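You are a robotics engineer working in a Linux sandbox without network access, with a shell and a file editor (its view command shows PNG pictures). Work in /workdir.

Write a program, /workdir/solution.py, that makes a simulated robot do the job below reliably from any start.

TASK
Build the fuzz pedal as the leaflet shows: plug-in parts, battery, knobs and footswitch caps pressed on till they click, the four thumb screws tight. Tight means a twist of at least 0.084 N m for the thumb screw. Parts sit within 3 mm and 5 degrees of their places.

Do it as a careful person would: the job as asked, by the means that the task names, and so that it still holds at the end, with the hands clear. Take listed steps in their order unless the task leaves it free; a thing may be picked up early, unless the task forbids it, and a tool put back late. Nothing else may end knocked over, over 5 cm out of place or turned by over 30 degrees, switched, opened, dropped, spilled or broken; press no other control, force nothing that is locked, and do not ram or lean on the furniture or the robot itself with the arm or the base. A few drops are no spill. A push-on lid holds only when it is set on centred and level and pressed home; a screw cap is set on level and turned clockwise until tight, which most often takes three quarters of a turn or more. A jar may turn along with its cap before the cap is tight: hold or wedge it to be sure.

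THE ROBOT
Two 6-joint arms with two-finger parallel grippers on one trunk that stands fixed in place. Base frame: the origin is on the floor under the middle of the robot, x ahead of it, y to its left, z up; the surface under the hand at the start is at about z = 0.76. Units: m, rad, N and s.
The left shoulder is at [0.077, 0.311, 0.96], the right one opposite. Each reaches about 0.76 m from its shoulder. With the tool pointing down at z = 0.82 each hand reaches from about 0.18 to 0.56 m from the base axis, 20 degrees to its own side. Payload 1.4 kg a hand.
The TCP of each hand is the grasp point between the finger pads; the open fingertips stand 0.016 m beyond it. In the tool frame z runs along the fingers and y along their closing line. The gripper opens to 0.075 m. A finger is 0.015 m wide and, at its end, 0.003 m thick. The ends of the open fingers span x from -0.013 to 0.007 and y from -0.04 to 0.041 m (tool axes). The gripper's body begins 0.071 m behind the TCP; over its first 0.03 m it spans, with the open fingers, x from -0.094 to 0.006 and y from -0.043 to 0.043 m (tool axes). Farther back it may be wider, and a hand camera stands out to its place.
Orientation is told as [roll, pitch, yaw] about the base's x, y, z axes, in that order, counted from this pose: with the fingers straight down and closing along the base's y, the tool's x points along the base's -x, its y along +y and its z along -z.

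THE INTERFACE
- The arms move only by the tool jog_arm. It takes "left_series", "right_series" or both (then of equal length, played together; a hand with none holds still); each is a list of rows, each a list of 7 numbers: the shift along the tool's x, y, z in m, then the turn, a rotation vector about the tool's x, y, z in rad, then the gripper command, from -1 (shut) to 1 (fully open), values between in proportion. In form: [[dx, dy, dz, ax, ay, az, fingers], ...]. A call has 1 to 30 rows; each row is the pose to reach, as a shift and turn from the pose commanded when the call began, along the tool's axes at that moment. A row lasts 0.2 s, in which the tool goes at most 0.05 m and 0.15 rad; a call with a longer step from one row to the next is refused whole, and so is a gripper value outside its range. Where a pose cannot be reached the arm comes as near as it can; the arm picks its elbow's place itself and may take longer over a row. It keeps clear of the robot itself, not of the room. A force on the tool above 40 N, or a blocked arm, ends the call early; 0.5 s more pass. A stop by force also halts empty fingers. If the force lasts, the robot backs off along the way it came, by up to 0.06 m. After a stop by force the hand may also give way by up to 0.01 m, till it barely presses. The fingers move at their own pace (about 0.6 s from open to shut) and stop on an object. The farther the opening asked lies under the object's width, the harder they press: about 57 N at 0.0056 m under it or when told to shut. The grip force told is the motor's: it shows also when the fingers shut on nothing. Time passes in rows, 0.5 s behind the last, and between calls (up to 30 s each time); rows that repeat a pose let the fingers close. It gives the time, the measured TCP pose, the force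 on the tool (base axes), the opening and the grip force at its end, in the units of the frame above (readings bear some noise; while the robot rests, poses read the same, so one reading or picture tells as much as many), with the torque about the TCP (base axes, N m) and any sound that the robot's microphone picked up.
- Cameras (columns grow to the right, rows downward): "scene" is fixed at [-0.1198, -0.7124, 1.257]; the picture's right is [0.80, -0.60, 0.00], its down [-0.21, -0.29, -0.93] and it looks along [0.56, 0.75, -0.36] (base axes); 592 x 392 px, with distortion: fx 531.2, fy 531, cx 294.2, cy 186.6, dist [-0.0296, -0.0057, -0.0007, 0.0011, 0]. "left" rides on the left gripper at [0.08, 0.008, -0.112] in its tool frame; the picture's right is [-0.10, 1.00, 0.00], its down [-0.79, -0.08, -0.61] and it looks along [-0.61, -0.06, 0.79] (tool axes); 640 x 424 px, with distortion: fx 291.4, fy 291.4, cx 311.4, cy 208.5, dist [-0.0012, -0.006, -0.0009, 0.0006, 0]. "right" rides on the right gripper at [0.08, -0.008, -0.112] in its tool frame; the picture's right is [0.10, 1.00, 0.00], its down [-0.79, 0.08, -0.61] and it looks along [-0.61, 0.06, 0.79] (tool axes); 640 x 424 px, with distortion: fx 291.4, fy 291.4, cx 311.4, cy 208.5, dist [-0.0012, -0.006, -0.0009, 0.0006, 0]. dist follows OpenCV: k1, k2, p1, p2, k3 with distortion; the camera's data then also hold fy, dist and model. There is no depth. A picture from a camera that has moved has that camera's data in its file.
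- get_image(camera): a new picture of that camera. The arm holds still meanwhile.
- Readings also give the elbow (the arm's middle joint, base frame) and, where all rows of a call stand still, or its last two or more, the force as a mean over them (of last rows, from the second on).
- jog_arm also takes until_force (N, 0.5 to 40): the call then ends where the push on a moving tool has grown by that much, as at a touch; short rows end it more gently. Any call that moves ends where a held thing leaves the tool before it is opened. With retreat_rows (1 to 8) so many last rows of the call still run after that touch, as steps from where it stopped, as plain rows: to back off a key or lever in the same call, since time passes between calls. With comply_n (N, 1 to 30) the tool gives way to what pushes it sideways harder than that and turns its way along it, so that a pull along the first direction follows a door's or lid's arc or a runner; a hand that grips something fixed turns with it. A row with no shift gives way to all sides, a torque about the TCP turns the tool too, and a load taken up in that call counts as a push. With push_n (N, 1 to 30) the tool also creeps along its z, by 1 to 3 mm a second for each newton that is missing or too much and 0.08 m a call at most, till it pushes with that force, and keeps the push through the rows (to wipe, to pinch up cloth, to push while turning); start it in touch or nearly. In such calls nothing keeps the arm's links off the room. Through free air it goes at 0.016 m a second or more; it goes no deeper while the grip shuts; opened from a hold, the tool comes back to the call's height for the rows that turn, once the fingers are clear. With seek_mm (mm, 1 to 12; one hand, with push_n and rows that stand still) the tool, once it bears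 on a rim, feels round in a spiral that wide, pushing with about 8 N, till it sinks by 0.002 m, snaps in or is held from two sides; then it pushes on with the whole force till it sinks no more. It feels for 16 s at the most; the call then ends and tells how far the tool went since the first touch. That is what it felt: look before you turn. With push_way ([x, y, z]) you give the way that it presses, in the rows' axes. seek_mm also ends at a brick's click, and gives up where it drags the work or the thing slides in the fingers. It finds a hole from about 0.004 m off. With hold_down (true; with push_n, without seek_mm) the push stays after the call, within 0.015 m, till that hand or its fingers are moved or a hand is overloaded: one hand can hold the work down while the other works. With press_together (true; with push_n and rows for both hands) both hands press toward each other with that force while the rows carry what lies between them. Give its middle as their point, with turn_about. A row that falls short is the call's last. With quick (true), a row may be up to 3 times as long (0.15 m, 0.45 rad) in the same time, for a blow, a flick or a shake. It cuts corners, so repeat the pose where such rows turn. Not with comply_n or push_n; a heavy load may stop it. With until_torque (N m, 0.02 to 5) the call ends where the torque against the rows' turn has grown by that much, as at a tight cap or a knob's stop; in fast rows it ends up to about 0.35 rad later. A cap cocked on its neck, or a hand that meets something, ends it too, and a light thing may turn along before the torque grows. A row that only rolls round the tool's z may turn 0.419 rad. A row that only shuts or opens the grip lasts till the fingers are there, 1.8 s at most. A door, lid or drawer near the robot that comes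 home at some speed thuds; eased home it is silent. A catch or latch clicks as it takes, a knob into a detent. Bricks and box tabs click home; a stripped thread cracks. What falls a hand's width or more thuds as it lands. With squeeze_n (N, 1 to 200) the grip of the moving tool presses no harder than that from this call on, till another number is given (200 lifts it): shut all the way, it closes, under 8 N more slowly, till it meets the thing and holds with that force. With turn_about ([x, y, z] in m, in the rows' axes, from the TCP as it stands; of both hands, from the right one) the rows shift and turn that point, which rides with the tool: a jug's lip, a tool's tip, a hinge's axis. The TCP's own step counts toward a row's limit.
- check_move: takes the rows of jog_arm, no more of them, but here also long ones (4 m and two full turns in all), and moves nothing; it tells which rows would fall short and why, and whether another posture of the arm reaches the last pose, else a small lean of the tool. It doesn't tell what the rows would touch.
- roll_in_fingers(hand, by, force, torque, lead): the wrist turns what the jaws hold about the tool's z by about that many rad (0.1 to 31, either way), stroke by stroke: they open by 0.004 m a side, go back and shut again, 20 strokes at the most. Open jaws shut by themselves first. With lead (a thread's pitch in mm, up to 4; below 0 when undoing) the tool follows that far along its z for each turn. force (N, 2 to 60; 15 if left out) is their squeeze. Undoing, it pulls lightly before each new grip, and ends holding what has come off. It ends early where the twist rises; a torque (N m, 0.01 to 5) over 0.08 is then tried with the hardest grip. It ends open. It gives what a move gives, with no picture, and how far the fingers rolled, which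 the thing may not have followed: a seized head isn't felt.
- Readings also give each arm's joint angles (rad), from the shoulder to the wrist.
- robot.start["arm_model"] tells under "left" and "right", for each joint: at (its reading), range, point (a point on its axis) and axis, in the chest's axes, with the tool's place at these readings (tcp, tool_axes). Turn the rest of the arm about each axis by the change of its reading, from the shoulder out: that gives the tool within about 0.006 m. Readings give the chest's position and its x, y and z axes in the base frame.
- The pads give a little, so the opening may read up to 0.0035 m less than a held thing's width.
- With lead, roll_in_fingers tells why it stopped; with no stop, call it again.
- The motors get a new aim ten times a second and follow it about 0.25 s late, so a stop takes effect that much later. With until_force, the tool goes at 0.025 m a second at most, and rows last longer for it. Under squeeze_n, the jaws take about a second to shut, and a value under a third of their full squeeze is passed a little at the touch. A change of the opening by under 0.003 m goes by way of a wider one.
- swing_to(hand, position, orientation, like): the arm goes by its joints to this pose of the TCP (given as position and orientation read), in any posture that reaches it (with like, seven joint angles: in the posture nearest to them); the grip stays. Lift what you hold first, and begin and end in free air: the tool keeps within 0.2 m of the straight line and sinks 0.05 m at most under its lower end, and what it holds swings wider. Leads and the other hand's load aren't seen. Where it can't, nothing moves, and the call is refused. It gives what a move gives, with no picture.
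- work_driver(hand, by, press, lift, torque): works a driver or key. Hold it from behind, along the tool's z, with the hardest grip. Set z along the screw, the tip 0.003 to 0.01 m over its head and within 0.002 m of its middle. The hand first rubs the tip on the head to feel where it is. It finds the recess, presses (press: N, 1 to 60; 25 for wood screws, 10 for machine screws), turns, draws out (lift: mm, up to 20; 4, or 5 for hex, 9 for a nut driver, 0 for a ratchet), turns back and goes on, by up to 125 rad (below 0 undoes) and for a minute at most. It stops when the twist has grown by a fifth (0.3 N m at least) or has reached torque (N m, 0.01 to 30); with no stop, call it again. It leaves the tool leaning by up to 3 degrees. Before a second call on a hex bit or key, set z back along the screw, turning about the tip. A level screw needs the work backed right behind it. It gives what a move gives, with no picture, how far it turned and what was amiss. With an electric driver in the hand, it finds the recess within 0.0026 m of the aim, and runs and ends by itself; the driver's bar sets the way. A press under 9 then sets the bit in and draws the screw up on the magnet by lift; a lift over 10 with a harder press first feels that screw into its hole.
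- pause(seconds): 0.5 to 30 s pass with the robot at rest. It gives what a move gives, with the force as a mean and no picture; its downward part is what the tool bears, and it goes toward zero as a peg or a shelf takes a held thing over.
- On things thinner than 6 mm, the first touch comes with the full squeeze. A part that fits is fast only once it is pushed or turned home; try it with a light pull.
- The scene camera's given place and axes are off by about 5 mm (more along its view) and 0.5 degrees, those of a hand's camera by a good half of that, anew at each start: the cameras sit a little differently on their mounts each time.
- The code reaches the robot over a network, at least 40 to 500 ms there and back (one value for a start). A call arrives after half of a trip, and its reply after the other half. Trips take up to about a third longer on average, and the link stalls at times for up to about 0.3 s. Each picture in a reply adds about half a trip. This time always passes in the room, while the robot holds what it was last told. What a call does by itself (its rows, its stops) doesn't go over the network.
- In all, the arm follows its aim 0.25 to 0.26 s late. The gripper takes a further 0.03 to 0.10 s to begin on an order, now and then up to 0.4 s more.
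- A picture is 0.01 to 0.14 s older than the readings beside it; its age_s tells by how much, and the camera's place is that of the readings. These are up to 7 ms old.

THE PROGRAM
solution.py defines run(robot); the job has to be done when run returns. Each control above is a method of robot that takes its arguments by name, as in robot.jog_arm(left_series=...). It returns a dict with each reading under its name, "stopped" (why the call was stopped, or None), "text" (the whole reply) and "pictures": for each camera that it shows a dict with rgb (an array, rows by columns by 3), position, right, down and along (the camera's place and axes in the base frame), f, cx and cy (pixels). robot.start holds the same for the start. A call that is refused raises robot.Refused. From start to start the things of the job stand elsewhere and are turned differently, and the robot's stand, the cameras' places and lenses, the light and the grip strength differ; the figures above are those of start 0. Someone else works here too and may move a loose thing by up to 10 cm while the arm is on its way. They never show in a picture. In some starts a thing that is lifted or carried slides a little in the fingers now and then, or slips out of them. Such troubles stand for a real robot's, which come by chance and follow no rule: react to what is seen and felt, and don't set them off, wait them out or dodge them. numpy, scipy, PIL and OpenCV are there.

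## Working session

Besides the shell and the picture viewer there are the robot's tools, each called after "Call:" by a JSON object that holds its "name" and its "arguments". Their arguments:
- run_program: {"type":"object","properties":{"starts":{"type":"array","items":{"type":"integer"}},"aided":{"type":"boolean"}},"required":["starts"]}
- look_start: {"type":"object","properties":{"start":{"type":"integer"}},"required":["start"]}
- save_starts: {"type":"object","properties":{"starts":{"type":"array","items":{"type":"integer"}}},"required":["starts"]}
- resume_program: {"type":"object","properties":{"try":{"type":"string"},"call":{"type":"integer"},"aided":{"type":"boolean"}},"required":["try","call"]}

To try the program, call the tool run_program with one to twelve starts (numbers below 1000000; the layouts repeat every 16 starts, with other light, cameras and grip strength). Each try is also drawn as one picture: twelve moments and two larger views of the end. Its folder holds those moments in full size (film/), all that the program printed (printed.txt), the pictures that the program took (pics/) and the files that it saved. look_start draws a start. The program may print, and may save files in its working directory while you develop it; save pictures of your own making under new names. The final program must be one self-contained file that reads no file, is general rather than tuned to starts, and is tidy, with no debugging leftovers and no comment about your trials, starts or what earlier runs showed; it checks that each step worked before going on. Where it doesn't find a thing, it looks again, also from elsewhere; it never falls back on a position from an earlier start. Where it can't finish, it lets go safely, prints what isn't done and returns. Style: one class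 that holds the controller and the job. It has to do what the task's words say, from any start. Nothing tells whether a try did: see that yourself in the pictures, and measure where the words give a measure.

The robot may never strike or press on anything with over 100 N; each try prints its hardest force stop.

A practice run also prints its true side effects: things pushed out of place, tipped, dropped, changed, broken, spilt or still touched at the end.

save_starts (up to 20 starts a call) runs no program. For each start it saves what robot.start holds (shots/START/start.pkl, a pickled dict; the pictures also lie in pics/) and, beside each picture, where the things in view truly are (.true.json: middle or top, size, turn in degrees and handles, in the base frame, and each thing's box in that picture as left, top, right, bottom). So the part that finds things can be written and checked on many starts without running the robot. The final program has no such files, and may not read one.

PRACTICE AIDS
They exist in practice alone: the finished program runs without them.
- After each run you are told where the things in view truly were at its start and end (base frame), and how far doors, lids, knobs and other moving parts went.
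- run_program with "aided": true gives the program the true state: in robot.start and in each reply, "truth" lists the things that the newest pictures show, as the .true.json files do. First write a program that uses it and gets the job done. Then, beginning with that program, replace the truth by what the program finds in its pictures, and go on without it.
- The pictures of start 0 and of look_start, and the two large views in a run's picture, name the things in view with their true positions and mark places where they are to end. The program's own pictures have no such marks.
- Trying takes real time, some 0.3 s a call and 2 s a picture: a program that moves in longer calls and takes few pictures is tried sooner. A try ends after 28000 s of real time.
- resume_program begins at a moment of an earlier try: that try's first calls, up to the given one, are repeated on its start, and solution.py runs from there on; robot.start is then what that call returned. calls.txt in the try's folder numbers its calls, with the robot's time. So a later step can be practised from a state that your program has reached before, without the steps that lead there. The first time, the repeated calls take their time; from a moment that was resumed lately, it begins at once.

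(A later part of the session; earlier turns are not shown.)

View /workdir/v/c.png

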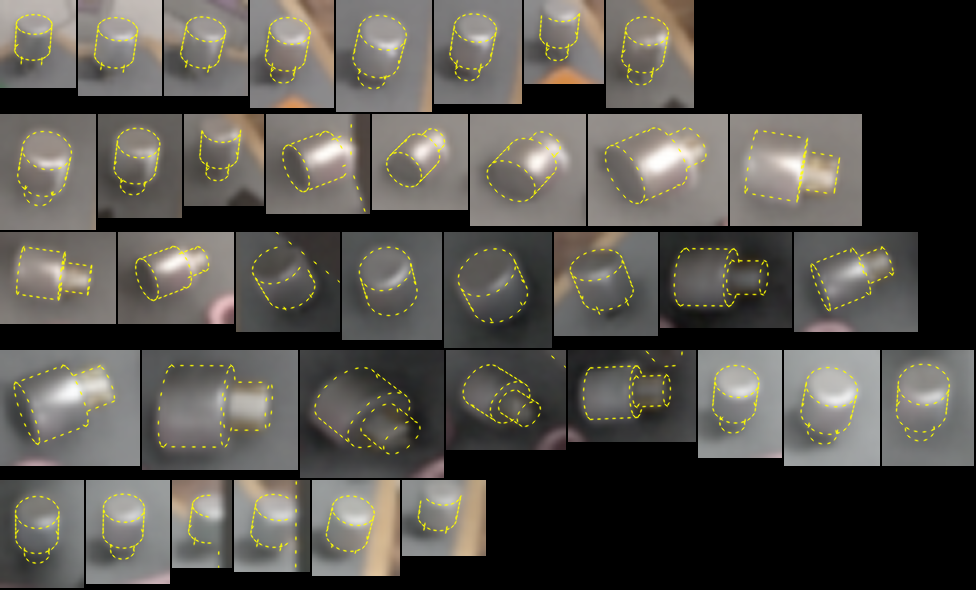

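```bash
cd /workdir/dev; python3 - <<'E'
from ed import *
cut('b_sight','            grey = view.rgb.mean(2)','        view.tints[colour] =','''            grey = view.rgb.mean(2)
            around = cv2.medianBlur(grey[::4, ::4].astype(np.uint8), 11 if colour == "silver" else 21)
            light = np.log((grey + 8) / (cv2.resize(around, tuple(view.size)) + 8.0))
            rough = cv2.morphologyEx(light, cv2.MORPH_GRADIENT, np.ones((5, 5))) * ramp(light, -0.6, -0.3)
            thin = cv2.blur(cv2.morphologyEx(light, cv2.MORPH_TOPHAT, np.ones((9, 9))), (3, 3))
            sureness = {"black": ramp(-light, 0.25, 0.6), "cream": ramp(light, 0.25, 0.55), "pins": ramp(thin, 0.08, 0.35),
                        "silver": ramp(light, 0.06, 0.3), "sheen": ramp(np.maximum(light, rough), 0.1, 0.35)}[colour]
            sureness *= 1 - ramp(np.linalg.norm(hue, axis=2), 0.22, 0.42)
''')
cut('e_find','    def free_tints(','    def spots(','''    def free_tints(self, view, thing):
        """The thing's colours in the view, but for what the gripper and known things account for."""
        hidden = silhouette(view, view.gripper, view.pose @ view.tool, 4)
        tints, any_tint = {}, 0
        for colour in dict.fromkeys(filter(None, thing.shape.colours[:1 if thing.name in DECKS else None])):
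            free = ~hidden
            for other in self.others(thing):
                if colour == "silver" and "tray" not in other.name:
                    free &= ~silhouette(view, other.shape, other.pose, 3)
                elif colour in other.shape.colours:
                    free &= ~silhouette(view, other.shape, other.pose, 2, colour)
            tints[colour] = tint(view, colour) * free
            any_tint += tint(view, "sheen" if colour == "silver" else colour) * free * (colour != "pins")
        return Record(view=view, hidden=hidden, tints=tints, any_tint=any_tint)

''')
sub('e_find','''                worth = np.minimum(covered - 0.3, {"silver": 0, "black": 0.2}.get(colour, 0.6)).sum() * (1 + (colour == "pins"))
''','''                least, most, weight = COLOUR_WORTH.get(colour, (0.3, 0.9, 1))
                worth = (np.minimum(covered, most) - least).sum() * weight
''','''                        share = sample(picture.tints[colour], pixels).mean(1) - 0.5
                        scores = scores + share * len(marks.index) / (12 if colour == "silver" else 4)
''','''                        scores = scores + (sample(picture.tints[colour], pixels).mean(1) - 0.3) * len(marks.index) / 5
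''','max(6 * MM, thing.shape.reach / 3)','(9 if thing.name in ("chip", "battery") else 6) * MM',
'np.linspace(-slack, slack, 13)','np.arange(-slack, slack + MM / 2, MM)','''                    blur = slack / 18 * view.focal[0] / np.linalg.norm(spot - view.pose[:3, 3])
''','','spot, steps, blur)','spot, steps, 1.5 * (thing.name == "battery"))')
sub('c_const','UPRIGHT_BONUS =','''# For a colour that shadows or the mat may share: the sureness from which it counts, its cap and its weight.
COLOUR_WORTH = {"black": (0.25, 0.5, 1), "pins": (0.3, 0.9, 2), "silver": (0.05, 1, 0.6)}
UPRIGHT_BONUS =''')
E
(time python3 t9.py left; python3 t9.py right) > /tmp/t9.out 2>&1 &
sleep 1; cd /workdir; sed -n 1,400p runs/009_start8/calls.txt | head -5; python3 - <<'E'
import sys; sys.path.insert(0,'/workdir/dev')
from runner import *
c=read_calls('/workdir/runs/009_start8'); print(c[3][0],c[3][2]['text']); print(c[3][2].keys())
E
```

```text
1 4.0 s jog_arm
2 4.2 s get_image
3 8.7 s jog_arm
4 8.8 s get_image
5 11.4 s jog_arm
jog_arm clock: 8.7
left_position: [0.4811, 0.1828, 0.8691]
left_orientation: [-0.01, -0.056, -0.248]
left_ft_force: [-2.0, 0.3, 0.6]
left_mean force: [-2.24, 1.3, 0.71]
left_ft_torque: [-0.02, 0.04, 0.02]
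left_width: 0.0749
left_gripper_force: 0.1
left_joint angles: [0.267, 0.84, 0.0, 1.068, 1.176, 1.562, 0.019]
left_elbow: [0.2705, 0.2391, 1.1368]
right_position: [0.2687, -0.455, 0.9818]
right_orientation: [-0.005, 0.007, 0.0]
right_ft_force: [0.2, -0.3, 0.4]
right_mean force: [-0.46, 0.16, 0.1]
right_ft_torque: [0.02, 0.01, 0.0]
right_width: 0.075
right_gripper_force: 0.0
right_joint angles: [-0.546, 0.094, 0.0, 1.721, 1.33, 1.58, -0.545]
right_elbow: [0.0982, -0.324, 1.2225]
left joints allow a turn about the tool's z of: [2.094, -2.094]
chest position: [-0.0003, -0.0, 0.96]
chest axes: [[1.0, 0.0, 0.0], [0.0, 1.0, 0.0], [0.0, 0.0, 1.0]]
dict_keys(['stopped', 'text', 'clock', 'left_position', 'left_orientation', 'left_ft_force', 'left_mean force', 'left_ft_torque', 'left_width', 'left_gripper_force', 'left_joint angles', 'left_elbow', 'right_position', 'right_orientation', 'right_ft_force', 'right_mean force', 'right_ft_torque', 'right_width', 'right_gripper_force', 'right_joint angles', 'right_elbow', "left joints allow a turn about the tool's z of", 'chest position', 'chest axes', 'pictures'])
```

```bash
cd /workdir/dev; df -h /workdir | tail -1; cat > k1.py <<'E'
from runner import *
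import x1,t3,glob
data={'left':[],'right':[]}
for S in (0,1,2):
    d=glob.glob(f'/workdir/runs/00[89]_start{S}')[0]; calls=read_calls(d); st=unpack(calls[0][2])
    arm={s:make_arm(st,s) for s in data}; cmd={s:PedalBuilder.read_pose(st,s) for s in data}; D=[]
    for n,kw,r in calls[1:]:
        if n!='jog_arm': continue
        for s in data:
            if s+'_series' in kw:
                rows=kw[s+'_series']; cmd[s]=cmd[s]@nudged(np.eye(4),np.array(rows[-1][:6]))
                if rows[-1]!=rows[-2]: continue
                P=PedalBuilder.read_pose(r,s); q=joints_for(arm[s],P); J=arm_jacobian(arm[s],q,P[:3,3])
                D.append(np.r_[joints_for(arm[s],cmd[s])-q, J.T@np.r_[r[s+'_mean force'],r[s+'_ft_torque']], s=='left'])
    D=np.array(D)
    for side in (1,0):
        E=D[D[:,12]==side]
        print(S,side,*[f'J{j+1} k {np.polyfit(E[:,j],E[:,6+j],1)[0]:.0f} (r {np.corrcoef(E[:,j],E[:,6+j])[0,1]:.2f} sd {E[:,j].std()*1000:.1f})' for j in range(6)])
E
python3 k1.py; cat /tmp/t9.out
```

```text
/dev/vda        252G  3.4G   78G   5% /
0 1 J1 k -24 (r -0.62 sd 4.7) J2 k 46 (r 0.95 sd 16.8) J3 k -79 (r -0.79 sd 16.2) J4 k 60 (r 0.39 sd 9.2) J5 k 5 (r 0.43 sd 4.5) J6 k -3 (r -0.16 sd 7.0)
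0 0 J1 k -18 (r -0.37 sd 3.2) J2 k 20 (r 0.46 sd 15.3) J3 k -28 (r -0.37 sd 17.1) J4 k 10 (r 0.11 sd 11.8) J5 k 3 (r 0.12 sd 2.8) J6 k -3 (r -0.25 sd 7.9)
1 1 J1 k -22 (r -0.46 sd 4.0) J2 k 42 (r 0.85 sd 16.2) J3 k -52 (r -0.44 sd 14.5) J4 k -5 (r -0.04 sd 11.1) J5 k -3 (r -0.36 sd 4.4) J6 k 3 (r 0.16 sd 6.7)
1 0 J1 k -51 (r -0.69 sd 3.6) J2 k 34 (r 0.74 sd 16.3) J3 k -103 (r -0.89 sd 13.0) J4 k 135 (r 0.80 sd 7.9) J5 k 0 (r 0.01 sd 4.5) J6 k 5 (r 0.33 sd 6.0)
2 1 J1 k -25 (r -0.69 sd 5.3) J2 k 36 (r 0.88 sd 14.9) J3 k -95 (r -0.71 sd 9.9) J4 k 19 (r 0.12 sd 7.1) J5 k 5 (r 0.37 sd 4.9) J6 k -8 (r -0.62 sd 7.8)
2 0 J1 k -56 (r -0.69 sd 2.9) J2 k 35 (r 0.71 sd 16.0) J3 k -73 (r -0.74 sd 14.4) J4 k 122 (r 0.77 sd 7.8) J5 k -5 (r -0.34 sd 4.7) J6 k 5 (r 0.28 sd 5.1)
0 batt m81 s65 t46 r-11 | rela m36 s59 t58 r-32 | capa m32 s57 t81 r-16 | capa m29 s55 t74 r-32 | chip m36 s42 t62 r9 | tran m28 s63 t52 r19 BAD [-65.  38.  -2.] tilt 1/0 dy 0 | tran m24 s46 t44 r19
1 batt m98 s70 t61 r35 | rela m36 s61 t63 r-30 | capa m39 s73 t60 r4 | capa m30 s56 t68 r4 | chip m45 s62 t76 r16 | tran m45 s59 t65 r17 | tran m20 s54 t35 r17
2 batt m94 s71 t61 r-7 | rela m62 s75 t65 r0 | capa m26 s53 t65 r0 | capa m25 s48 t66 r-5 | chip m10 s44 t66 r2 BAD [ 0.  0. -0.] tilt 0/0 dy -6 | tran m36 s55 t63 r19 | tran m21 s56 t33 r19
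3 batt m79 s64 t57 r25 | rela m38 s60 t57 r-29 | capa m44 s35 t82 r-20 | capa m29 s58 t67 r0 | chip m10 s50 t62 r-7 | tran m25 s50 t50 r18 | tran m20 s51 t31 r18
4 batt m71 s65 t49 r-42 | rela m96 s67 t78 r0 | capa m26 s73 t67 r-36 BAD [-47. 171.  -1.] tilt 2/0 dy 0 | capa m14 s47 t63 r0 | chip m15 s35 t45 r-9 BAD [-105. -123.   -1.] tilt 180/0 dy 53 | tran m29 s51 t53 r13 | tran m20 s46 t29 r13
5 batt m75 s60 t60 r24 | rela m47 s73 t54 r0 | capa m47 s69 t70 r9 | capa m11 s50 t71 r-25 | chip m36 s57 t74 r-3 | tran m23 s45 t44 r22 | tran m22 s-0 t87 r21 BAD [143. -15.  -1.] tilt 0/0 dy 0
```

```bash
cd /workdir/dev; pkill -f t9.py; sleep 1; pkill -f t9.py; python3 - <<'E'
from ed import *
sub('e_find','''            labels = painted(picture.view, thing.shape, pose) * ~picture.hidden
            for number, colour in enumerate(thing.shape.colours, 1):
                covered = picture.tints[colour][labels == number] if colour else np.zeros(0)
                least, most, weight = COLOUR_WORTH.get(colour, (0.3, 0.9, 1))
''','''            labels = painted(picture.view, thing.shape, pose)
            ring = (cv2.dilate(labels, np.ones((13, 13))) > 0) & (cv2.dilate(labels, np.ones((3, 3))) == 0)
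            for number, colour in enumerate(thing.shape.colours, 1):
                if colour is None or not ring.any():
                    continue
                covered = picture.tints[colour][(labels == number) & ~picture.hidden]
                least, most, weight = COLOUR_WORTH.get(colour, (0.3, 0.9, 1))
                least = max(least, tint(picture.view, colour)[ring].mean())
''')
sub('c_const','"silver": (0.05, 1, 0.6)','"silver": (0.1, 1, 0.4)')
E
(time python3 t9.py left; python3 t9.py right) > /tmp/t9.out 2>&1 &
cd /workdir; python3 - <<'E'
import json,glob
for S in (1,):
    for f in glob.glob(f'shots/{S}/pics/*.true.json'):
        for t in json.load(open(f))['things']: print(f[-20:-10],{k:v for k,v in t.items() if k not in('box',)})
E
```

```text
/000_scene {'name': 'circuit board', 'centre': [0.618, 0.178, 0.817], 'size': [0.104, 0.066, 0.042], 'yaw': -90.0, 'tilt': 0, 'foot_top_z': [0.796, 0.838]}
/000_scene {'name': 'pedal face panel', 'centre': [0.606, -0.218, 0.805], 'size': [0.145, 0.118, 0.032], 'yaw': -90.0, 'tilt': 0, 'foot_top_z': [0.789, 0.821]}
/000_scene {'name': 'transistor', 'centre': [0.476, 0.261, 0.793], 'size': [0.01, 0.01, 0.014], 'yaw': -51.0, 'tilt': 0, 'foot_top_z': [0.786, 0.8]}
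/000_scene {'name': 'transistor', 'centre': [0.52, 0.167, 0.793], 'size': [0.01, 0.01, 0.014], 'yaw': 82.0, 'tilt': 0, 'foot_top_z': [0.786, 0.8]}
/000_scene {'name': 'capacitor', 'centre': [0.581, 0.097, 0.795], 'size': [0.011, 0.011, 0.018], 'yaw': -20.0, 'tilt': 0, 'foot_top_z': [0.786, 0.804]}
/000_scene {'name': 'capacitor', 'centre': [0.468, 0.217, 0.795], 'size': [0.011, 0.011, 0.018], 'yaw': 33.0, 'tilt': 0, 'foot_top_z': [0.786, 0.804]}
/000_scene {'name': 'amplifier chip', 'centre': [0.489, 0.178, 0.792], 'size': [0.02, 0.011, 0.011], 'yaw': -90.0, 'tilt': 0, 'foot_top_z': [0.787, 0.798]}
/000_scene {'name': 'relay', 'centre': [0.627, 0.099, 0.794], 'size': [0.02, 0.011, 0.017], 'yaw': 63.0, 'tilt': 0, 'foot_top_z': [0.786, 0.803]}
/000_scene {'name': 'pedal battery', 'centre': [0.538, 0.218, 0.795], 'size': [0.049, 0.026, 0.017], 'yaw': -86.0, 'tilt': 0, 'foot_top_z': [0.786, 0.803]}
/000_scene {'name': 'thumb screw', 'centre': [0.475, -0.133, 0.795], 'size': [0.013, 0.013, 0.018], 'yaw': -81.0, 'tilt': 0, 'foot_top_z': [0.786, 0.804]}
/000_scene {'name': 'thumb screw', 'centre': [0.465, -0.177, 0.795], 'size': [0.013, 0.013, 0.018], 'yaw': -8.0, 'tilt': 0, 'foot_top_z': [0.786, 0.804]}
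/000_scene {'name': 'thumb screw', 'centre': [0.477, -0.242, 0.796], 'size': [0.013, 0.013, 0.018], 'yaw': 180.0, 'tilt': 0, 'foot_top_z': [0.787, 0.805]}
/000_scene {'name': 'thumb screw', 'centre': [0.477, -0.29, 0.796], 'size': [0.013, 0.013, 0.018], 'yaw': 180.0, 'tilt': 0, 'foot_top_z': [0.787, 0.805]}
/000_scene {'name': 'pedal knob', 'centre': [0.516, -0.146, 0.794], 'size': [0.02, 0.02, 0.017], 'yaw': -90.0, 'tilt': 0, 'foot_top_z': [0.786, 0.803]}
/000_scene {'name': 'pedal knob', 'centre': [0.516, -0.218, 0.794], 'size': [0.02, 0.02, 0.017], 'yaw': -40.0, 'tilt': 0, 'foot_top_z': [0.786, 0.803]}
/000_scene {'name': 'pedal knob', 'centre': [0.516, -0.29, 0.794], 'size': [0.02, 0.02, 0.017], 'yaw': 10.0, 'tilt': 0, 'foot_top_z': [0.786, 0.803]}
/000_right {'name': 'circuit board', 'centre': [0.618, 0.178, 0.817], 'size': [0.104, 0.066, 0.042], 'yaw': -90.0, 'tilt': 0, 'foot_top_z': [0.796, 0.838]}
/000_right {'name': 'pedal face panel', 'centre': [0.606, -0.218, 0.805], 'size': [0.145, 0.118, 0.032], 'yaw': -90.0, 'tilt': 0, 'foot_top_z': [0.789, 0.821]}
/000_right {'name': 'transistor', 'centre': [0.476, 0.261, 0.793], 'size': [0.01, 0.01, 0.014], 'yaw': -51.0, 'tilt': 0, 'foot_top_z': [0.786, 0.8]}
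/000_right {'name': 'transistor', 'centre': [0.52, 0.167, 0.793], 'size': [0.01, 0.01, 0.014], 'yaw': 82.0, 'tilt': 0, 'foot_top_z': [0.786, 0.8]}
/000_right {'name': 'capacitor', 'centre': [0.581, 0.097, 0.795], 'size': [0.011, 0.011, 0.018], 'yaw': -20.0, 'tilt': 0, 'foot_top_z': [0.786, 0.804]}
/000_right {'name': 'capacitor', 'centre': [0.468, 0.217, 0.795], 'size': [0.011, 0.011, 0.018], 'yaw': 33.0, 'tilt': 0, 'foot_top_z': [0.786, 0.804]}
/000_right {'name': 'amplifier chip', 'centre': [0.489, 0.178, 0.792], 'size': [0.02, 0.011, 0.011], 'yaw': -90.0, 'tilt': 0, 'foot_top_z': [0.787, 0.798]}
/000_right {'name': 'relay', 'centre': [0.627, 0.099, 0.794], 'size': [0.02, 0.011, 0.017], 'yaw': 63.0, 'tilt': 0, 'foot_top_z': [0.786, 0.803]}
/000_right {'name': 'pedal battery', 'centre': [0.538, 0.218, 0.795], 'size': [0.049, 0.026, 0.017], 'yaw': -86.0, 'tilt': 0, 'foot_top_z': [0.786, 0.803]}
/000_right {'name': 'thumb screw', 'centre': [0.475, -0.133, 0.795], 'size': [0.013, 0.013, 0.018], 'yaw': -81.0, 'tilt': 0, 'foot_top_z': [0.786, 0.804]}
/000_right {'name': 'thumb screw', 'centre': [0.465, -0.177, 0.795], 'size': [0.013, 0.013, 0.018], 'yaw': -8.0, 'tilt': 0, 'foot_top_z': [0.786, 0.804]}
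/000_right {'name': 'thumb screw', 'centre': [0.477, -0.242, 0.796], 'size': [0.013, 0.013, 0.018], 'yaw': 180.0, 'tilt': 0, 'foot_top_z': [0.787, 0.805]}
/000_right {'name': 'thumb screw', 'centre': [0.477, -0.29, 0.796], 'size': [0.013, 0.013, 0.018], 'yaw': 180.0, 'tilt': 0, 'foot_top_z': [0.787, 0.805]}
/000_right {'name': 'pedal knob', 'centre': [0.516, -0.146, 0.794], 'size': [0.02, 0.02, 0.017], 'yaw': -90.0, 'tilt': 0, 'foot_top_z': [0.786, 0.803]}
/000_right {'name': 'pedal knob', 'centre': [0.516, -0.218, 0.794], 'size': [0.02, 0.02, 0.017], 'yaw': -40.0, 'tilt': 0, 'foot_top_z': [0.786, 0.803]}
/000_right {'name': 'pedal knob', 'centre': [0.516, -0.29, 0.794], 'size': [0.02, 0.02, 0.017], 'yaw': 10.0, 'tilt': 0, 'foot_top_z': [0.786, 0.803]}
s/000_left {'name': 'circuit board', 'centre': [0.618, 0.178, 0.817], 'size': [0.104, 0.066, 0.042], 'yaw': -90.0, 'tilt': 0, 'foot_top_z': [0.796, 0.838]}
s/000_left {'name': 'pedal face panel', 'centre': [0.606, -0.218, 0.805], 'size': [0.145, 0.118, 0.032], 'yaw': -90.0, 'tilt': 0, 'foot_top_z': [0.789, 0.821]}
s/000_left {'name': 'transistor', 'centre': [0.476, 0.261, 0.793], 'size': [0.01, 0.01, 0.014], 'yaw': -51.0, 'tilt': 0, 'foot_top_z': [0.786, 0.8]}
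s/000_left {'name': 'transistor', 'centre': [0.52, 0.167, 0.793], 'size': [0.01, 0.01, 0.014], 'yaw': 82.0, 'tilt': 0, 'foot_top_z': [0.786, 0.8]}
s/000_left {'name': 'capacitor', 'centre': [0.581, 0.097, 0.795], 'size': [0.011, 0.011, 0.018], 'yaw': -20.0, 'tilt': 0, 'foot_top_z': [0.786, 0.804]}
s/000_left {'name': 'capacitor', 'centre': [0.468, 0.217, 0.795], 'size': [0.011, 0.011, 0.018], 'yaw': 33.0, 'tilt': 0, 'foot_top_z': [0.786, 0.804]}
s/000_left {'name': 'amplifier chip', 'centre': [0.489, 0.178, 0.792], 'size': [0.02, 0.011, 0.011], 'yaw': -90.0, 'tilt': 0, 'foot_top_z': [0.787, 0.798]}
s/000_left {'name': 'relay', 'centre': [0.627, 0.099, 0.794], 'size': [0.02, 0.011, 0.017], 'yaw': 63.0, 'tilt': 0, 'foot_top_z': [0.786, 0.803]}
s/000_left {'name': 'pedal battery', 'centre': [0.538, 0.218, 0.795], 'size': [0.049, 0.026, 0.017], 'yaw': -86.0, 'tilt': 0, 'foot_top_z': [0.786, 0.803]}
s/000_left {'name': 'thumb screw', 'centre': [0.475, -0.133, 0.795], 'size': [0.013, 0.013, 0.018], 'yaw': -81.0, 'tilt': 0, 'foot_top_z': [0.786, 0.804]}
s/000_left {'name': 'thumb screw', 'centre': [0.465, -0.177, 0.795], 'size': [0.013, 0.013, 0.018], 'yaw': -8.0, 'tilt': 0, 'foot_top_z': [0.786, 0.804]}
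s/000_left {'name': 'thumb screw', 'centre': [0.477, -0.242, 0.796], 'size': [0.013, 0.013, 0.018], 'yaw': 180.0, 'tilt': 0, 'foot_top_z': [0.787, 0.805]}
s/000_left {'name': 'thumb screw', 'centre': [0.477, -0.29, 0.796], 'size': [0.013, 0.013, 0.018], 'yaw': 180.0, 'tilt': 0, 'foot_top_z': [0.787, 0.805]}
s/000_left {'name': 'pedal knob', 'centre': [0.516, -0.146, 0.794], 'size': [0.02, 0.02, 0.017], 'yaw': -90.0, 'tilt': 0, 'foot_top_z': [0.786, 0.803]}
s/000_left {'name': 'pedal knob', 'centre': [0.516, -0.218, 0.794], 'size': [0.02, 0.02, 0.017], 'yaw': -40.0, 'tilt': 0, 'foot_top_z': [0.786, 0.803]}
s/000_left {'name': 'pedal knob', 'centre': [0.516, -0.29, 0.794], 'size': [0.02, 0.02, 0.017], 'yaw': 10.0, 'tilt': 0, 'foot_top_z': [0.786, 0.803]}
```

```bash
cd /workdir/dev; cat >> runner.py <<'E'
def freeze(b,path):
    r=b.robot; b.robot=None; keep={k:b.__dict__.pop(k) for k in list(b.__dict__) if callable(b.__dict__[k])}
    for v in b.views: v.fields={0:v.fields[0]}; v.tints={}
    pickle.dump(b,open(path,'wb')); b.robot=r; b.__dict__.update(keep)
def checkpoint(b,label=''):
    if isinstance(b.robot,Logged): freeze(b,f'ck{b.robot.n}.pkl'); print('CK',b.robot.n,label)
def thaw(path,robot=None):
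    b=pickle.load(open(path,'rb')); b.shapes=make_shapes()
    for t in b.things: t.shape=b.shapes[t.name]
    b.robot=robot; return b
def resume(robot,run,n):
    import glob
    return thaw(glob.glob(f'/workdir/runs/{run}*/ck{n}.pkl')[0],Logged(robot,n))
E
cat > x2.py <<'E'
from runner import *
def tip(b,h): return (b.lowest(h,h.pose)-b.table.pose[2,3])*1000
def state(b,h,tag=''):
    q=joints_for(h.arm,h.read); J=arm_jacobian(h.arm,q,h.read[:3,3]); r=b.robot.last
    F=np.array(r.get(h.side+'_mean force',r[h.side+'_ft_force']))
    print(tag,f'tip {tip(b,h):.1f}',h.pose[:2,3]*1000,'F',F.round(1),'lag',((joints_for(h.arm,h.command)-q)*1000).round(0),'tau',J.T@np.r_[F,r[h.side+'_ft_torque']],extra_text(r))
def run(robot):
    b=PedalBuilder(Logged(robot)); h=b.left; T=b.T={n:b.add(n) for n in DECKS}
    b.travel(h,frame((0.45,0.2,0.955),TOOL_DOWN)); b.look(h)
    b.find_outline(T['board'],b.views[-1],(0.58,0.2),(0.1,0.1),np.arange(0,360,7.5)*DEG)
    for bear in (-25,35): b.travel(h,b.viewpoint(h,T['board'].pose[:3,3],bear*DEG,0.18)); b.look(h)
    b.travel(h,b.viewpoint(h,np.array([0.57,-0.02,0.77]),0,0.22)); b.look(h)
    b.find_outline(T['enclosure'],b.views[-1],(0.55,-0.02),(0.1,0.08),np.arange(-12,13,4)*DEG)
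    for bear in (40,0): b.travel(h,b.viewpoint(h,T['enclosure'].pose[:3,3]+(0,0,0.01),bear*DEG,0.18)); b.look(h)
    checkpoint(b)
    for lean in (0,25):
        goal=frame((0.40,0.03,0.8),leaning(-0.6,lean*DEG)); b.travel(h,goal); b.look(h); b.glide(h,goal,0.0); b.jog(h,[h.command]*4)
        base=shifted(goal,-UP*(b.lowest(h,goal)-b.table.pose[2,3]))
        b.glide(h,shifted(base,UP*0.006),pace=0.006); state(b,h,'hover'); b.look(h); state(b,h,'look')
        base=shifted(goal,-UP*(b.lowest(h,goal)-b.table.pose[2,3]))
        for z in (4,2,0,-2,-4,-7,-10,-15,-20):
            lead=np.choose((b.reading_at(h,shifted(base,-UP*.01))>b.reading_at(h,base))*1,h.lead)
            b.jog(h,[tool_pose(h.arm,b.reading_at(h,shifted(base,UP*z*MM))+lead)]*3); state(b,h,f'z {z}')
        b.glide(h,shifted(base,UP*0.01)); state(b,h,'up')
        b.glide(h,shifted(base,UP*0.002)); state(b,h,'near')
        for n in (5,15,25):
            b.jog(h,[h.command]*10,push_n=n,push_way=(h.command[:3,:3].T@-UP).tolist()); state(b,h,f'push {n}')
        b.jog(h,[h.command]*3); state(b,h,'after')
        b.regain(h); state(b,h,'regained')
        b.jog(h,[h.command]*2); state(b,h,'still')
    rnd=np.random.default_rng(0); tol=np.r_[0.4*MM,0.4*MM,0.8*MM,0.02,0.02,0.02]
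    for k in range(10):
        goal=frame((0.36+rnd.uniform(-.05,.05),rnd.uniform(-.05,.1),0.8),leaning(rnd.uniform(-.6,.3),rnd.uniform(0,.5)))
        b.glide(h,shifted(goal,UP*0.02),pace=0.03); b.glide(h,goal,pace=0.005); e0=step_between(goal,h.pose)[:3]*1000; n=b.robot.n
        ok=b.settle(h,goal,tol); print('settle',e0,ok,b.robot.n-n,step_between(goal,h.pose)*1000)
    print(h.lead*1000)
E
printf "import sys\nsys.path.insert(0,'/workdir/dev')\nfrom x2 import run\n" > ../solution.py; cat /tmp/t9.out
```

```text
0 batt m81 s65 t46 r-11 | rela m36 s59 t58 r-32 | capa m32 s57 t81 r-16 | capa m29 s55 t74 r-32 | chip m36 s42 t62 r9 | tran m20 s63 t52 r7 BAD [-65.  38.  -2.] tilt 1/0 dy 0 | tran m17 s46 t44 r7
1 batt m98 s70 t61 r35 | rela m36 s61 t63 r-30 | capa m39 s73 t60 r4 | capa m30 s56 t68 r4 | chip m45 s62 t76 r16 | tran m33 s59 t65 r4 | tran m16 s54 t35 r4
```

Call:
{"name": "run_program", "arguments": {"starts": [1]}}

```text
start 1: the program ran to its end; ended at 170 s after 107 calls; force stops 0; side effects: none; picture: runs/010_start1/film.png
truly, at the start (base frame, m): circuit board middle [0.618, 0.178, 0.817], turned -90.0 degrees; pedal face panel middle [0.606, -0.218, 0.805], turned -90.0 degrees; transistor middle [0.476, 0.261, 0.793], turned -51.0 degrees; transistor middle [0.52, 0.167, 0.793], turned 82.0 degrees; capacitor middle [0.581, 0.097, 0.795], turned -20.0 degrees; capacitor middle [0.468, 0.217, 0.795], turned 33.0 degrees; amplifier chip middle [0.489, 0.178, 0.792], turned -90.0 degrees; relay middle [0.627, 0.099, 0.794], turned 63.0 degrees; pedal battery middle [0.538, 0.218, 0.795], turned -86.0 degrees; thumb screw middle [0.475, -0.133, 0.795], turned -81.0 degrees; thumb screw middle [0.465, -0.177, 0.795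], turned -8.0 degrees; thumb screw middle [0.477, -0.242, 0.796], turned 180.0 degrees; thumb screw middle [0.477, -0.29, 0.796], turned 180.0 degrees; pedal knob middle [0.516, -0.146, 0.794], turned -90.0 degrees; pedal knob middle [0.516, -0.218, 0.794], turned -40.0 degrees; pedal knob middle [0.516, -0.29, 0.794], turned 10.0 degrees
truly, at the end (base frame, m): circuit board middle [0.618, 0.178, 0.817], turned -90.0 degrees; pedal face panel middle [0.606, -0.218, 0.805], turned -90.0 degrees; transistor middle [0.476, 0.261, 0.793], turned -51.0 degrees; transistor middle [0.52, 0.167, 0.793], turned 82.0 degrees; capacitor middle [0.581, 0.097, 0.795], turned -20.0 degrees; capacitor middle [0.468, 0.217, 0.795], turned 33.0 degrees; amplifier chip middle [0.489, 0.178, 0.792], turned -90.0 degrees; relay middle [0.627, 0.099, 0.794], turned 63.0 degrees; pedal battery middle [0.538, 0.218, 0.795], turned -86.0 degrees; thumb screw middle [0.475, -0.133, 0.795], turned -81.0 degrees; thumb screw middle [0.465, -0.177, 0.795], turned -8.0 degrees; thumb screw middle [0.477, -0.242, 0.796], turned 180.0 degrees; thumb screw middle [0.477, -0.29, 0.796], turned 180.0 degrees; pedal knob middle [0.516, -0.146, 0.794], turned -90.0 degrees; pedal knob middle [0.516, -0.218, 0.794], turned -40.0 degrees; pedal knob middle [0.516, -0.29, 0.794], turned 10.0 degrees
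au [-0.02 -4.3  -1.38  0.43  0.07  0.01] left_mean force: [-3.33, 2.76, 12.76] | right_mean force: [-0.23, -0.06, 0.07]
z -20 tip -0.2 [398.35  30.48] F [-3.3  3.  16.1] lag [  0.  63.  23. -80.  -1.  -4.] tau [ 0.09 -5.62 -2.15  0.28  0.02  0.  ] left_mean force: [-3.3, 3.01, 16.08] | right_mean force: [0.19, -0.28, -0.07]
up tip 9.1 [397.26  31.92] F [-0.6  0.3 -1. ] lag [  6. -16. -11.  -9.   7.   9.] tau [-0.    0.56  0.55  0.25 -0.03 -0.04] 
near tip 2.2 [399.05  30.54] F [-3.7  2.2  1.9] lag [-0. 18.  1. -3.  5.  4.] tau [-0.26 -0.09  1.12  0.81  0.08 -0.02] 
push 5 tip 0.4 [398.44  30.92] F [-2.3  2.   6.4] lag [ 1. 13.  1. -2.  5.  3.] tau [ 0.04 -2.04 -0.39  0.37 -0.01 -0.01] left_mean force: [-2.33, 1.96, 6.4] | right_mean force: [0.14, -0.02, 0.08]
push 15 tip -0.5 [398.56  31.06] F [-5.4  4.5 14.5] lag [ 2. 11.  1. -1.  7.  4.] tau [ 0.08 -4.6  -0.85  0.85 -0.02 -0.02] left_mean force: [-5.35, 4.48, 14.47] | right_mean force: [0.0, 0.07, 0.17]
push 25 tip -1.3 [398.74  30.99] F [-9.4  7.4 24. ] lag [1. 8. 1. 2. 6. 2.] tau [-0.04 -7.56 -1.24  1.49  0.02 -0.02] left_mean force: [-9.42, 7.45, 24.05] | right_mean force: [-0.13, 0.03, 0.11]
after tip -1.3 [398.74  30.99] F [-10.4   8.1  25.6] lag [1. 8. 1. 2. 6. 2.] tau [-0.06 -7.99 -1.17  1.67  0.05 -0.06] left_mean force: [-10.42, 8.11, 25.61] | right_mean force: [0.09, 0.01, 0.11]
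regained tip 0.4 [398.36  31.32] F [-1.   0.4  1.5] lag [-0.  2.  3. -5. -0. -0.] tau [-0.12 -0.48 -0.02  0.11  0.04 -0.02] 
still tip 0.4 [398.39  31.29] F [-0.8  0.4  1.3] lag [ 0.  2.  3. -5.  0.  0.] tau [-0.08 -0.36  0.03  0.14  0.01 -0.01] left_mean force: [-0.82, 0.41, 1.28] | right_mean force: [0.19, 0.09, 0.05]
settle [0.45 0.53 0.36] True 1 [-0.29  0.07  0.28 -1.41  5.22  0.18]
settle [-1.24  1.2  -1.99] False 7 [-0.32  0.27 -0.86 -2.15 -1.56  4.44]
settle [-0.01  0.29 -1.26] True 2 [-0.01 -0.24 -0.48 -5.37 -0.21 -1.89]
settle [-1.65  1.05 -5.01] True 6 [-0.1   0.02 -0.22  4.05 -2.31  9.67]
settle [-0.41  0.13 -0.81] True 2 [-0.22  0.   -0.26  0.35  0.13 -3.64]
settle [-0.25  0.91 -0.3 ] True 1 [-0.24  0.24 -0.2  -2.77  3.28 18.94]
settle [ 0.86  0.83 -0.36] True 1 [-0.1   0.14 -0.75 -4.62  5.08 -0.79]
settle [ 0.32 -0.13 -1.2 ] True 6 [  0.25  -0.28   0.36   3.63   0.7  -11.16]
settle [-0.25  0.27  0.01] True 0 [-0.25  0.27  0.01  1.75  0.07 -1.38]
settle [-1.53  1.39 -1.39] True 1 [ 0.38 -0.03 -0.61 -0.62 -1.78 11.22]
[[ -7.78 -16.34 -12.91  -6.99  -8.59  -7.29]
 [  5.85  12.35   7.74   7.21   5.24   6.72]]
```

```bash
cd /workdir; sed 's/left_mean.*//' runs/010_start1/printed.txt | head -36
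```

```text
CK 12 
hover tip 6.2 [399.62  29.65] F [ 1.5 -0.9  0.4] lag [ 5. 11. 10. -6.  5.  0.] tau [ 0.07 -0.46 -0.62 -0.38 -0.06  0.04] 
look tip 5.4 [399.52  29.8 ] F [ 1.5 -0.9  0.4] lag [ 4.  9. 13. -7.  6.  0.] tau [ 0.07 -0.46 -0.62 -0.38 -0.06  0.04] 
z 4 tip 1.7 [397.46  31.27] F [ 2.2 -1.4  0.4] lag [-3. 16. -7.  3. -4. -1.] tau [ 0.17 -0.6  -0.89 -0.57 -0.04  0.  ] 
z 2 tip 1.3 [398.37  30.56] F [0.2 0.7 1.1] lag [-3. 19. -6.  3. -5. -2.] tau [ 0.29 -0.38 -0.11  0.12 -0.1   0.03] 
z 0 tip 1.3 [398.39  30.54] F [ 3.  -1.8  2.5] lag [-4. 22. -3. -2. -5. -2.] tau [ 0.22 -1.58 -1.53 -0.63 -0.06 -0.  ] 
z -2 tip 1.3 [398.4   30.54] F [-0.2  0.4  3.5] lag [-3. 25. -1. -7. -5. -2.] tau [ 0.03 -1.4  -0.57  0.22  0.05  0.03] 
z -4 tip 1.3 [398.4   30.54] F [0.3 0.3 4.2] lag [ -3.  28.   1. -12.  -5.  -2.] tau [ 0.11 -1.72 -0.8   0.19  0.02  0.06] 
z -7 tip 0.9 [398.49  30.46] F [ 2.3 -1.5  5.4] lag [ -4.  35.   0. -16.  -4.  -2.] tau [ 0.13 -2.61 -1.82 -0.32  0.04 -0.01] 
z -10 tip 0.8 [398.52  30.44] F [ 1.6 -0.7  6.4] lag [ -3.  40.   2. -24.  -4.  -2.] tau [ 0.19 -2.87 -1.69 -0.03 -0.03  0.03] 
z -15 tip 0.6 [398.52  30.43] F [-0.2  0.5  8.3] lag [ -3.  49.   6. -36.  -4.  -1.] tau [ 0.06 -3.29 -1.41  0.5   0.07  0.05] 
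z -20 tip 0.6 [398.47  30.47] F [ 0.   0.6 10. ] lag [ -3.  55.  13. -51.  -5.  -1.] tau [ 0.21 -3.95 -1.7   0.61 -0.    0.01] 
up tip 7.0 [397.12  32.23] F [-1.3  0.6 -1.2] lag [  4. -19. -14.   1.  -0.   2.] tau [-0.08  0.74  0.68  0.27  0.05 -0.08] 
near tip 5.6 [401.99  27.96] F [ 1.3 -0.2  2.2] lag [-1. 20.  0. -2. -0. -3.] tau [ 0.26 -1.08 -0.76 -0.14 -0.1   0.05] 
push 5 tip 1.1 [401.36  28.46] F [-0.3  0.2  4.9] lag [-0.  9.  1.  2. -1. -2.] tau [-0.02 -1.95 -0.81  0.33  0.01  0.  ] 
push 15 tip -0.2 [401.55  28.29] F [-1.3  1.1 12. ] lag [-0.  6.  0.  6. -1. -2.] tau [-0.01 -4.6  -1.69  1.    0.04  0.01] 
push 25 tip -1.6 [401.4   28.34] F [-4.   3.2 20.7] lag [-0. -3. 13. -4. -1. -3.] tau [-0.08 -7.56 -2.21  2.24  0.05  0.03] 
after tip -1.6 [401.4   28.34] F [-3.7  3.1 23.5] lag [-0. -3. 13. -4. -1. -3.] tau [-0.03 -8.77 -2.85  2.28  0.08  0.04] 
regained tip 1.4 [401.2   28.57] F [-0.9  0.3  0.7] lag [-1.  6. -3. -3.  0. -1.] tau [-0.17 -0.13  0.15  0.24  0.03  0.01] 
still tip 1.5 [401.09  28.66] F [-0.1 -0.   0.8] lag [-0.  5. -1. -4.  0. -0.] tau [-0.04 -0.3  -0.12  0.07  0.03  0.01] 
hover tip 5.6 [398.62  30.15] F [-1.1  0.3  1.7] lag [  7.  13.   8. -10.   6.   1.] tau [-0.2  -0.44  0.05  0.22  0.06 -0.01] 
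look tip 4.4 [398.14  30.4 ] F [-1.1  0.3  1.7] lag [  7.  11.  12. -13.   8.   1.] tau [-0.2  -0.44  0.05  0.22  0.06 -0.01] 
z 4 tip 3.6 [398.27  30.3 ] F [0.4 0.6 1.6] lag [ -1.  12.  11. -18.  -3.  -5.] tau [ 0.29 -0.6  -0.34 -0.03 -0.09  0.05] 
z 2 tip 1.1 [398.29  30.71] F [-0.1  0.3  1.4] lag [ -1.  11.  11. -18.  -0.  -3.] tau [ 0.06 -0.5  -0.23 -0.01 -0.01  0.02] 
z 0 tip 0.7 [398.32  30.68] F [-0.5  0.6  4.1] lag [ -1.  14.  13. -23.  -1.  -4.] tau [ 0.04 -1.46 -0.66  0.03  0.04  0.03] 
z -2 tip 0.5 [398.28  30.72] F [-1.4  1.4  4.9] lag [ -1.  19.  15. -29.  -1.  -4.] tau [ 0.07 -1.59 -0.4   0.26  0.06  0.02] 
z -4 tip 0.4 [398.31  30.7 ] F [-1.4  1.5  6.1] lag [ -1.  23.  16. -35.  -1.  -4.] tau [ 0.1  -2.1  -0.71  0.16  0.    0.01] 
z -7 tip 0.3 [398.36  30.66] F [-2.1  2.   8. ] lag [ -1.  30.  18. -44.  -1.  -4.] tau [ 0.03 -2.65 -0.79  0.32  0.01  0.06] 
z -10 tip 0.2 [398.37  30.64] F [-1.6  1.8  9.7] lag [ -2.  37.  20. -53.  -1.  -4.] tau [ 0.15 -3.46 -1.43  0.1  -0.01  0.01] 
z -15 tip 0.0 [398.39  30.63] F [-3.3  2.8 12.8] lag [ -1.  50.  22. -67.  -0.  -4.] tau [-0.02 -4.3  -1.38  0.43  0.07  0.01] 
z -20 tip -0.2 [398.35  30.48] F [-3.3  3.  16.1] lag [  0.  63.  23. -80.  -1.  -4.] tau [ 0.09 -5.62 -2.15  0.28  0.02  0.  ] 
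up tip 9.1 [397.26  31.92] F [-0.6  0.3 -1. ] lag [  6. -16. -11.  -9.   7.   9.] tau [-0.    0.56  0.55  0.25 -0.03 -0.04] 
near tip 2.2 [399.05  30.54] F [-3.7  2.2  1.9] lag [-0. 18.  1. -3.  5.  4.] tau [-0.26 -0.09  1.12  0.81  0.08 -0.02] 
push 5 tip 0.4 [398.44  30.92] F [-2.3  2.   6.4] lag [ 1. 13.  1. -2.  5.  3.] tau [ 0.04 -2.04 -0.39  0.37 -0.01 -0.01] 
push 15 tip -0.5 [398.56  31.06] F [-5.4  4.5 14.5] lag [ 2. 11.  1. -1.  7.  4.] tau [ 0.08 -4.6  -0.85  0.85 -0.02 -0.02] 
push 25 tip -1.3 [398.74  30.99] F [-9.4  7.4 24. ] lag [1. 8. 1. 2. 6. 2.] tau [-0.04 -7.56 -1.24  1.49  0.02 -0.02] 
```

```bash
cd /workdir/dev; cat /tmp/t9.out | cut -c1-330; python3 - <<'E'
from runner import *
b=thaw('/workdir/runs/010_start1/ck12.pkl'); h=b.left; print(h.arm.wrist*1000,h.arm.links,h.arm.offset,h.camera.local[:3,3]*1000)
for r in (0.38,0.40,0.42,0.44,0.46,0.48,0.5):
    yaws=np.arange(-130,131,10); P=frame(h.arm.base*[1,1,0]+(r,0,0.815),leaning(yaws*DEG,0*yaws)); room=joint_room(h.arm,joints_for(h.arm,P)); print(r,''.join('#' if x>0.1 else '+' if x>0 else '.' for x in room))
E
```

```text
0 batt m81 s65 t46 r-11 | rela m36 s59 t58 r-32 | capa m32 s57 t81 r-16 | capa m29 s55 t74 r-32 | chip m36 s42 t62 r9 | tran m20 s63 t52 r7 BAD [-65.  38.  -2.] tilt 1/0 dy 0 | tran m17 s46 t44 r7
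1 batt m98 s70 t61 r35 | rela m36 s61 t63 r-30 | capa m39 s73 t60 r4 | capa m30 s56 t68 r4 | chip m45 s62 t76 r16 | tran m33 s59 t65 r4 | tran m16 s54 t35 r4
2 batt m94 s71 t61 r-7 | rela m62 s75 t65 r0 | capa m26 s53 t65 r0 | capa m25 s48 t66 r-5 | chip m10 s44 t66 r2 BAD [ 0.  0. -0.] tilt 0/0 dy -6 | tran m26 s55 t63 r7 | tran m16 s56 t33 r7
3 batt m79 s64 t57 r25 | rela m38 s60 t57 r-29 | capa m44 s35 t82 r-20 | capa m29 s58 t67 r0 | chip m10 s50 t62 r-7 | tran m18 s50 t50 r5 | tran m16 s51 t31 r5
4 batt m70 s65 t49 r-42 | rela m96 s67 t78 r0 | capa m26 s73 t67 r-36 BAD [-47. 171.  -1.] tilt 2/0 dy 0 | capa m14 s47 t63 r0 | chip m14 s35 t45 r-9 BAD [-105. -123.   -1.] tilt 180/0 dy 53 | tran m21 s51 t53 r8 | tran m15 s46 t29 r8
5 batt m75 s60 t60 r24 | rela m47 s73 t54 r0 | capa m47 s69 t70 r9 | capa m11 s50 t71 r-25 | chip m32 s57 t74 r-3 | tran m15 s45 t44 r6 | tran m15 s46 t38 r6
6 batt m88 s64 t61 r-40 | rela m69 s64 t73 r-4 | capa m40 s76 t66 r-8 | capa m18 s51 t65 r-8 | chip m52 s51 t89 r-1 | tran m27 s50 t64 r5 | tran m17 s50 t52 r6
7 batt m89 s67 t61 r-30 | rela m51 s73 t56 r-39 | capa m36 s71 t59 r-18 | capa m34 s72 t65 r-18 | chip m34 s55 t88 r-10 | tran m8 s25 t41 r3 | tran m3 s3 t83 r2 BAD [  9. -15.  -1.] tilt 0/0 dy 0
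8 batt m84 s65 t64 r-36 | rela m56 s73 t53 r0 | capa m43 s78 t67 r-7 | capa m39 s66 t68 r-7 | chip m48 s51 t81 r7 | tran m25 s64 t68 r5 BAD [20. 75. -0.] tilt 2/0 dy 0 | tran m17 s44 t53 r5
9 batt m93 s65 t64 r-6 | rela m59 s70 t61 r0 | capa m45 s68 t69 r-30 | capa m32 s55 t67 r-30 | chip m12 s51 t69 r-4 | tran m16 s31 t60 r4 | tran m13 s36 t55 r4
11 batt m89 s70 t63 r-14 | rela m63 s78 t62 r0 | capa m33 s65 t68 r-26 | capa m28 s53 t63 r-26 | chip m10 s53 t79 r6 BAD [2. 1. 1.] tilt 70/0 dy 2 | tran m18 s52 t44 r10 | tran m11 s45 t62 r10
10 batt m90 s67 t62 r-32 | rela m41 s73 t62 r0 | capa m27 s62 t48 r-2 | capa m15 s41 t59 r-2 | chip m38 s47 t72 r7 | tran m10 s27 t64 r4 | tran m10 s22 t47 r4 BAD [-4.  2.  2.] tilt 3/90 dy 0
12 batt m78 s69 t60 r29 | rela m30 s58 t60 r-29 | capa m34 s63 t66 r0 | capa m31 s62 t70 r0 | chip m28 s54 t82 r12 | tran m23 s53 t52 r7 | tran m10 s34 t44 r7
13 batt m84 s67 t46 r-24 | rela m60 s71 t65 r-49 | capa m12 s58 t65 r5 | capa m9 s40 t52 r-4 | chip m12 s44 t45 r11 BAD [-47. -22.   1.] tilt 0/0 dy 0 | tran m14 s40 t47 r8 | tran m8 s27 t31 r7 BAD [-75.  55.  -1.] tilt 1/0 dy 0
14 batt m92 s66 t66 r-25 | rela m9 s48 t60 r-21 | capa m37 s38 t88 r-8 BAD [1. 1. 1.] tilt 79/67 dy 0 | capa m37 s57 t76 r-8 | chip m11 s42 t60 r4 | tran m22 s49 t54 r6 | tran m15 s50 t34 r7
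15 batt m91 s71 t61 r34 | rela m55 s69 t64 r-20 | capa m42 s41 t94 r0 | capa m27 s55 t65 r0 | chip m37 s57 t87 r-17 | tran m26 s57 t66 r5 BAD [-2.  1.  1.] tilt 1/14 dy 0 | tran m17 s45 t47 r5

real	3m55.889s
user	6m53.903s
sys	0m31.363s
0 cap m63 s83 t93 r52 BAD [99 99 99] tilt 1/0 dy 0 | cap m52 s71 t92 r0 BAD [99 99 99] tilt 3/0 dy 0 | knob m56 s80 t85 r10 | knob m53 s78 t80 r10 | knob m51 s69 t67 r10 | scre m44 s67 t72 r16 | scre m44 s62 t74 r16 | scre m42 s57 t77 r16 | scre m35 s61 t63 r0
1 cap m60 s82 t91 r53 BAD [99 99 99] tilt 1/0 dy 0 | cap m53 s74 t92 r0 BAD [99 99 99] tilt 3/0 dy 0 | knob m52 s77 t89 r9 | knob m48 s76 t73 r9 | knob m46 s76 t56 r9 | scre m45 s54 t75 r17 | scre m44 s62 t67 r17 | scre m40 s63 t69 r0 | scre m38 s66 t67 r0
2 cap m64 s85 t94 r56 BAD [99 99 99] tilt 1/0 dy 0 | cap m56 s77 t95 r0 BAD [99 99 99] tilt 2/0 dy 0 | knob m51 s76 t77 r8 | knob m46 s73 t65 r8 | knob m41 s73 t47 r8 | scre m49 s65 t71 r21 | scre m43 s59 t71 r-10 | scre m41 s62 t71 r0 | scre m34 s65 t58 r0
3 cap m54 s76 t82 r45 BAD [99 99 99] tilt 1/0 dy 0 | cap m45 s70 t93 r0 BAD [99 99 99] tilt 3/0 dy 0 | knob m42 s66 t72 r7 | knob m39 s71 t79 r7 | knob m36 s66 t50 r7 | scre m40 s47 t66 r0 | scre m31 s59 t52 r-21 | scre m24 s52 t47 r0 | scre m22 s56 t39 r0
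4 cap m60 s76 t93 r0 BAD [ -1. -72.   1.] tilt 1/0 dy 0 | cap m55 s73 t95 r0 | knob m45 s72 t74 r7 | knob m42 s70 t67 r7 | knob m41 s70 t52 r7 | scre m40 s56 t61 r19 | scre m39 s64 t74 r16 | scre m37 s64 t60 r0 | scre m30 s59 t54 r0
5 cap m57 s80 t83 r44 BAD [99 99 99] tilt 1/0 dy 0 | cap m44 s70 t93 r0 BAD [99 99 99] tilt 2/0 dy 0 | knob m46 s69 t79 r-28 | knob m40 s64 t70 r4 | knob m36 s68 t53 r4 | scre m46 s60 t71 r0 | scre m32 s65 t57 r-17 | scre m31 s57 t51 r-17 | scre m30 s63 t52 r0
6 cap m61 s78 t94 r53 BAD [99 99 99] tilt 1/0 dy 0 | cap m53 s74 t94 r0 BAD [99 99 99] tilt 0/0 dy 0 | knob m51 s70 t83 r7 | knob m46 s68 t73 r7 | knob m43 s70 t55 r7 | scre m42 s57 t61 r0 | scre m41 s53 t70 r-32 | scre m40 s65 t63 r0 | scre m26 s58 t48 r0
7 cap m62 s80 t94 r53 BAD [99 99 99] tilt 1/0 dy 0 | cap m53 s71 t95 r0 BAD [99 99 99] tilt 0/0 dy 0 | knob m48 s69 t85 r7 | knob m47 s72 t75 r7 | knob m40 s69 t55 r7 | scre m46 s62 t67 r13 | scre m37 s62 t62 r11 | scre m36 s58 t66 r11 | scre m27 s61 t49 r0
8 cap m44 s68 t85 r0 BAD [  1. -72.   0.] tilt 1/0 dy 0 | cap m40 s65 t90 r0 | knob m38 s59 t82 r6 | knob m31 s60 t67 r6 | knob m28 s68 t46 r6 | scre m36 s38 t62 r0 | scre m36 s56 t61 r-11 | scre m28 s43 t58 r0 | scre m22 s53 t41 r0
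9 cap m66 s86 t90 r59 BAD [99 99 99] tilt 0/0 dy 0 | cap m59 s80 t94 r0 BAD [99 99 99] tilt 1/0 dy 0 | knob m54 s79 t85 r8 | knob m51 s77 t73 r8 | knob m42 s78 t55 r8 | scre m47 s65 t66 r0 | scre m40 s62 t62 r-18 | scre m37 s67 t61 r0 | scre m25 s64 t42 r0
10 cap m65 s84 t93 r54 BAD [99 99 99] tilt 0/0 dy 0 | cap m54 s73 t93 r0 BAD [99 99 99] tilt 3/0 dy 0 | knob m57 s83 t90 r10 | knob m51 s76 t61 r10 | knob m49 s74 t76 r10 | scre m50 s62 t69 r0 | scre m36 s64 t56 r-29 | scre m34 s54 t66 r-29 | scre m30 s63 t49 r0
11 cap m66 s84 t91 r58 BAD [99 99 99] tilt 1/0 dy 0 | cap m58 s79 t94 r0 BAD [99 99 99] tilt 1/0 dy 0 | knob m45 s77 t82 r-28 | knob m38 s70 t71 r6 | knob m36 s71 t45 r6 | scre m56 s66 t72 r0 | scre m39 s66 t61 r-37 | scre m38 s60 t66 r-37 | scre m31 s55 t67 r0
12 cap m55 s76 t95 r55 BAD [99 99 99] tilt 1/0 dy 0 | cap m55 s71 t93 r0 BAD [99 99 99] tilt 1/0 dy 0 | knob m45 s77 t62 r8 | knob m44 s76 t59 r8 | knob m36 s68 t50 r8 | scre m45 s60 t73 r0 | scre m44 s56 t69 r-20 | scre m42 s55 t73 r-13 | scre m39 s58 t72 r0
13 cap m56 s81 t85 r53 BAD [99 99 99] tilt 2/0 dy 0 | cap m53 s74 t92 r0 BAD [99 99 99] tilt 1/0 dy 0 | knob m48 s70 t83 r5 | knob m41 s64 t72 r5 | knob m34 s66 t63 r5 | scre m39 s63 t65 r0 | scre m29 s60 t51 r-35 | scre m25 s52 t53 r-13 | scre m17 s53 t44 r-13
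14 cap m64 s87 t90 r56 BAD [99 99 99] tilt 1/0 dy 0 | cap m56 s76 t93 r0 BAD [99 99 99] tilt 1/0 dy 0 | knob m62 s86 t87 r11 | knob m56 s82 t64 r11 | knob m56 s82 t77 r11 | scre m47 s68 t68 r0 | scre m39 s62 t68 r-21 | scre m35 s59 t66 r-21 | scre m28 s60 t59 r0
15 cap m62 s86 t95 r53 BAD [99 99 99] tilt 1/0 dy 0 | cap m53 s76 t94 r0 BAD [99 99 99] tilt 2/0 dy 0 | knob m47 s78 t77 r11 BAD [-0.  0.  4.] tilt 1/0 dy 0 | knob m44 s74 t67 r11 BAD [-0.  0.  4.] tilt 1/0 dy 0 | knob m39 s73 t49 r11 BAD [-0. -0.  4.] tilt 0/0 dy 0 | scre m41 s64 t62 r0 BAD [-0. -0.  4.] tilt 1/0 dy 0 | scre m3
[ -43.98    0.02 -166.29] [0.26 0.25 0.07] 0.020026232796010346 [  80.98    3.21 -109.28]
0.38 .+#######################+.
0.4 .+#######################+.
0.42 .+#######################+.
0.44 .+#######################+.
0.46 .+#######################+.
0.48 .+#######+.......+#######+.
0.5 .+####+.............+####+.
```

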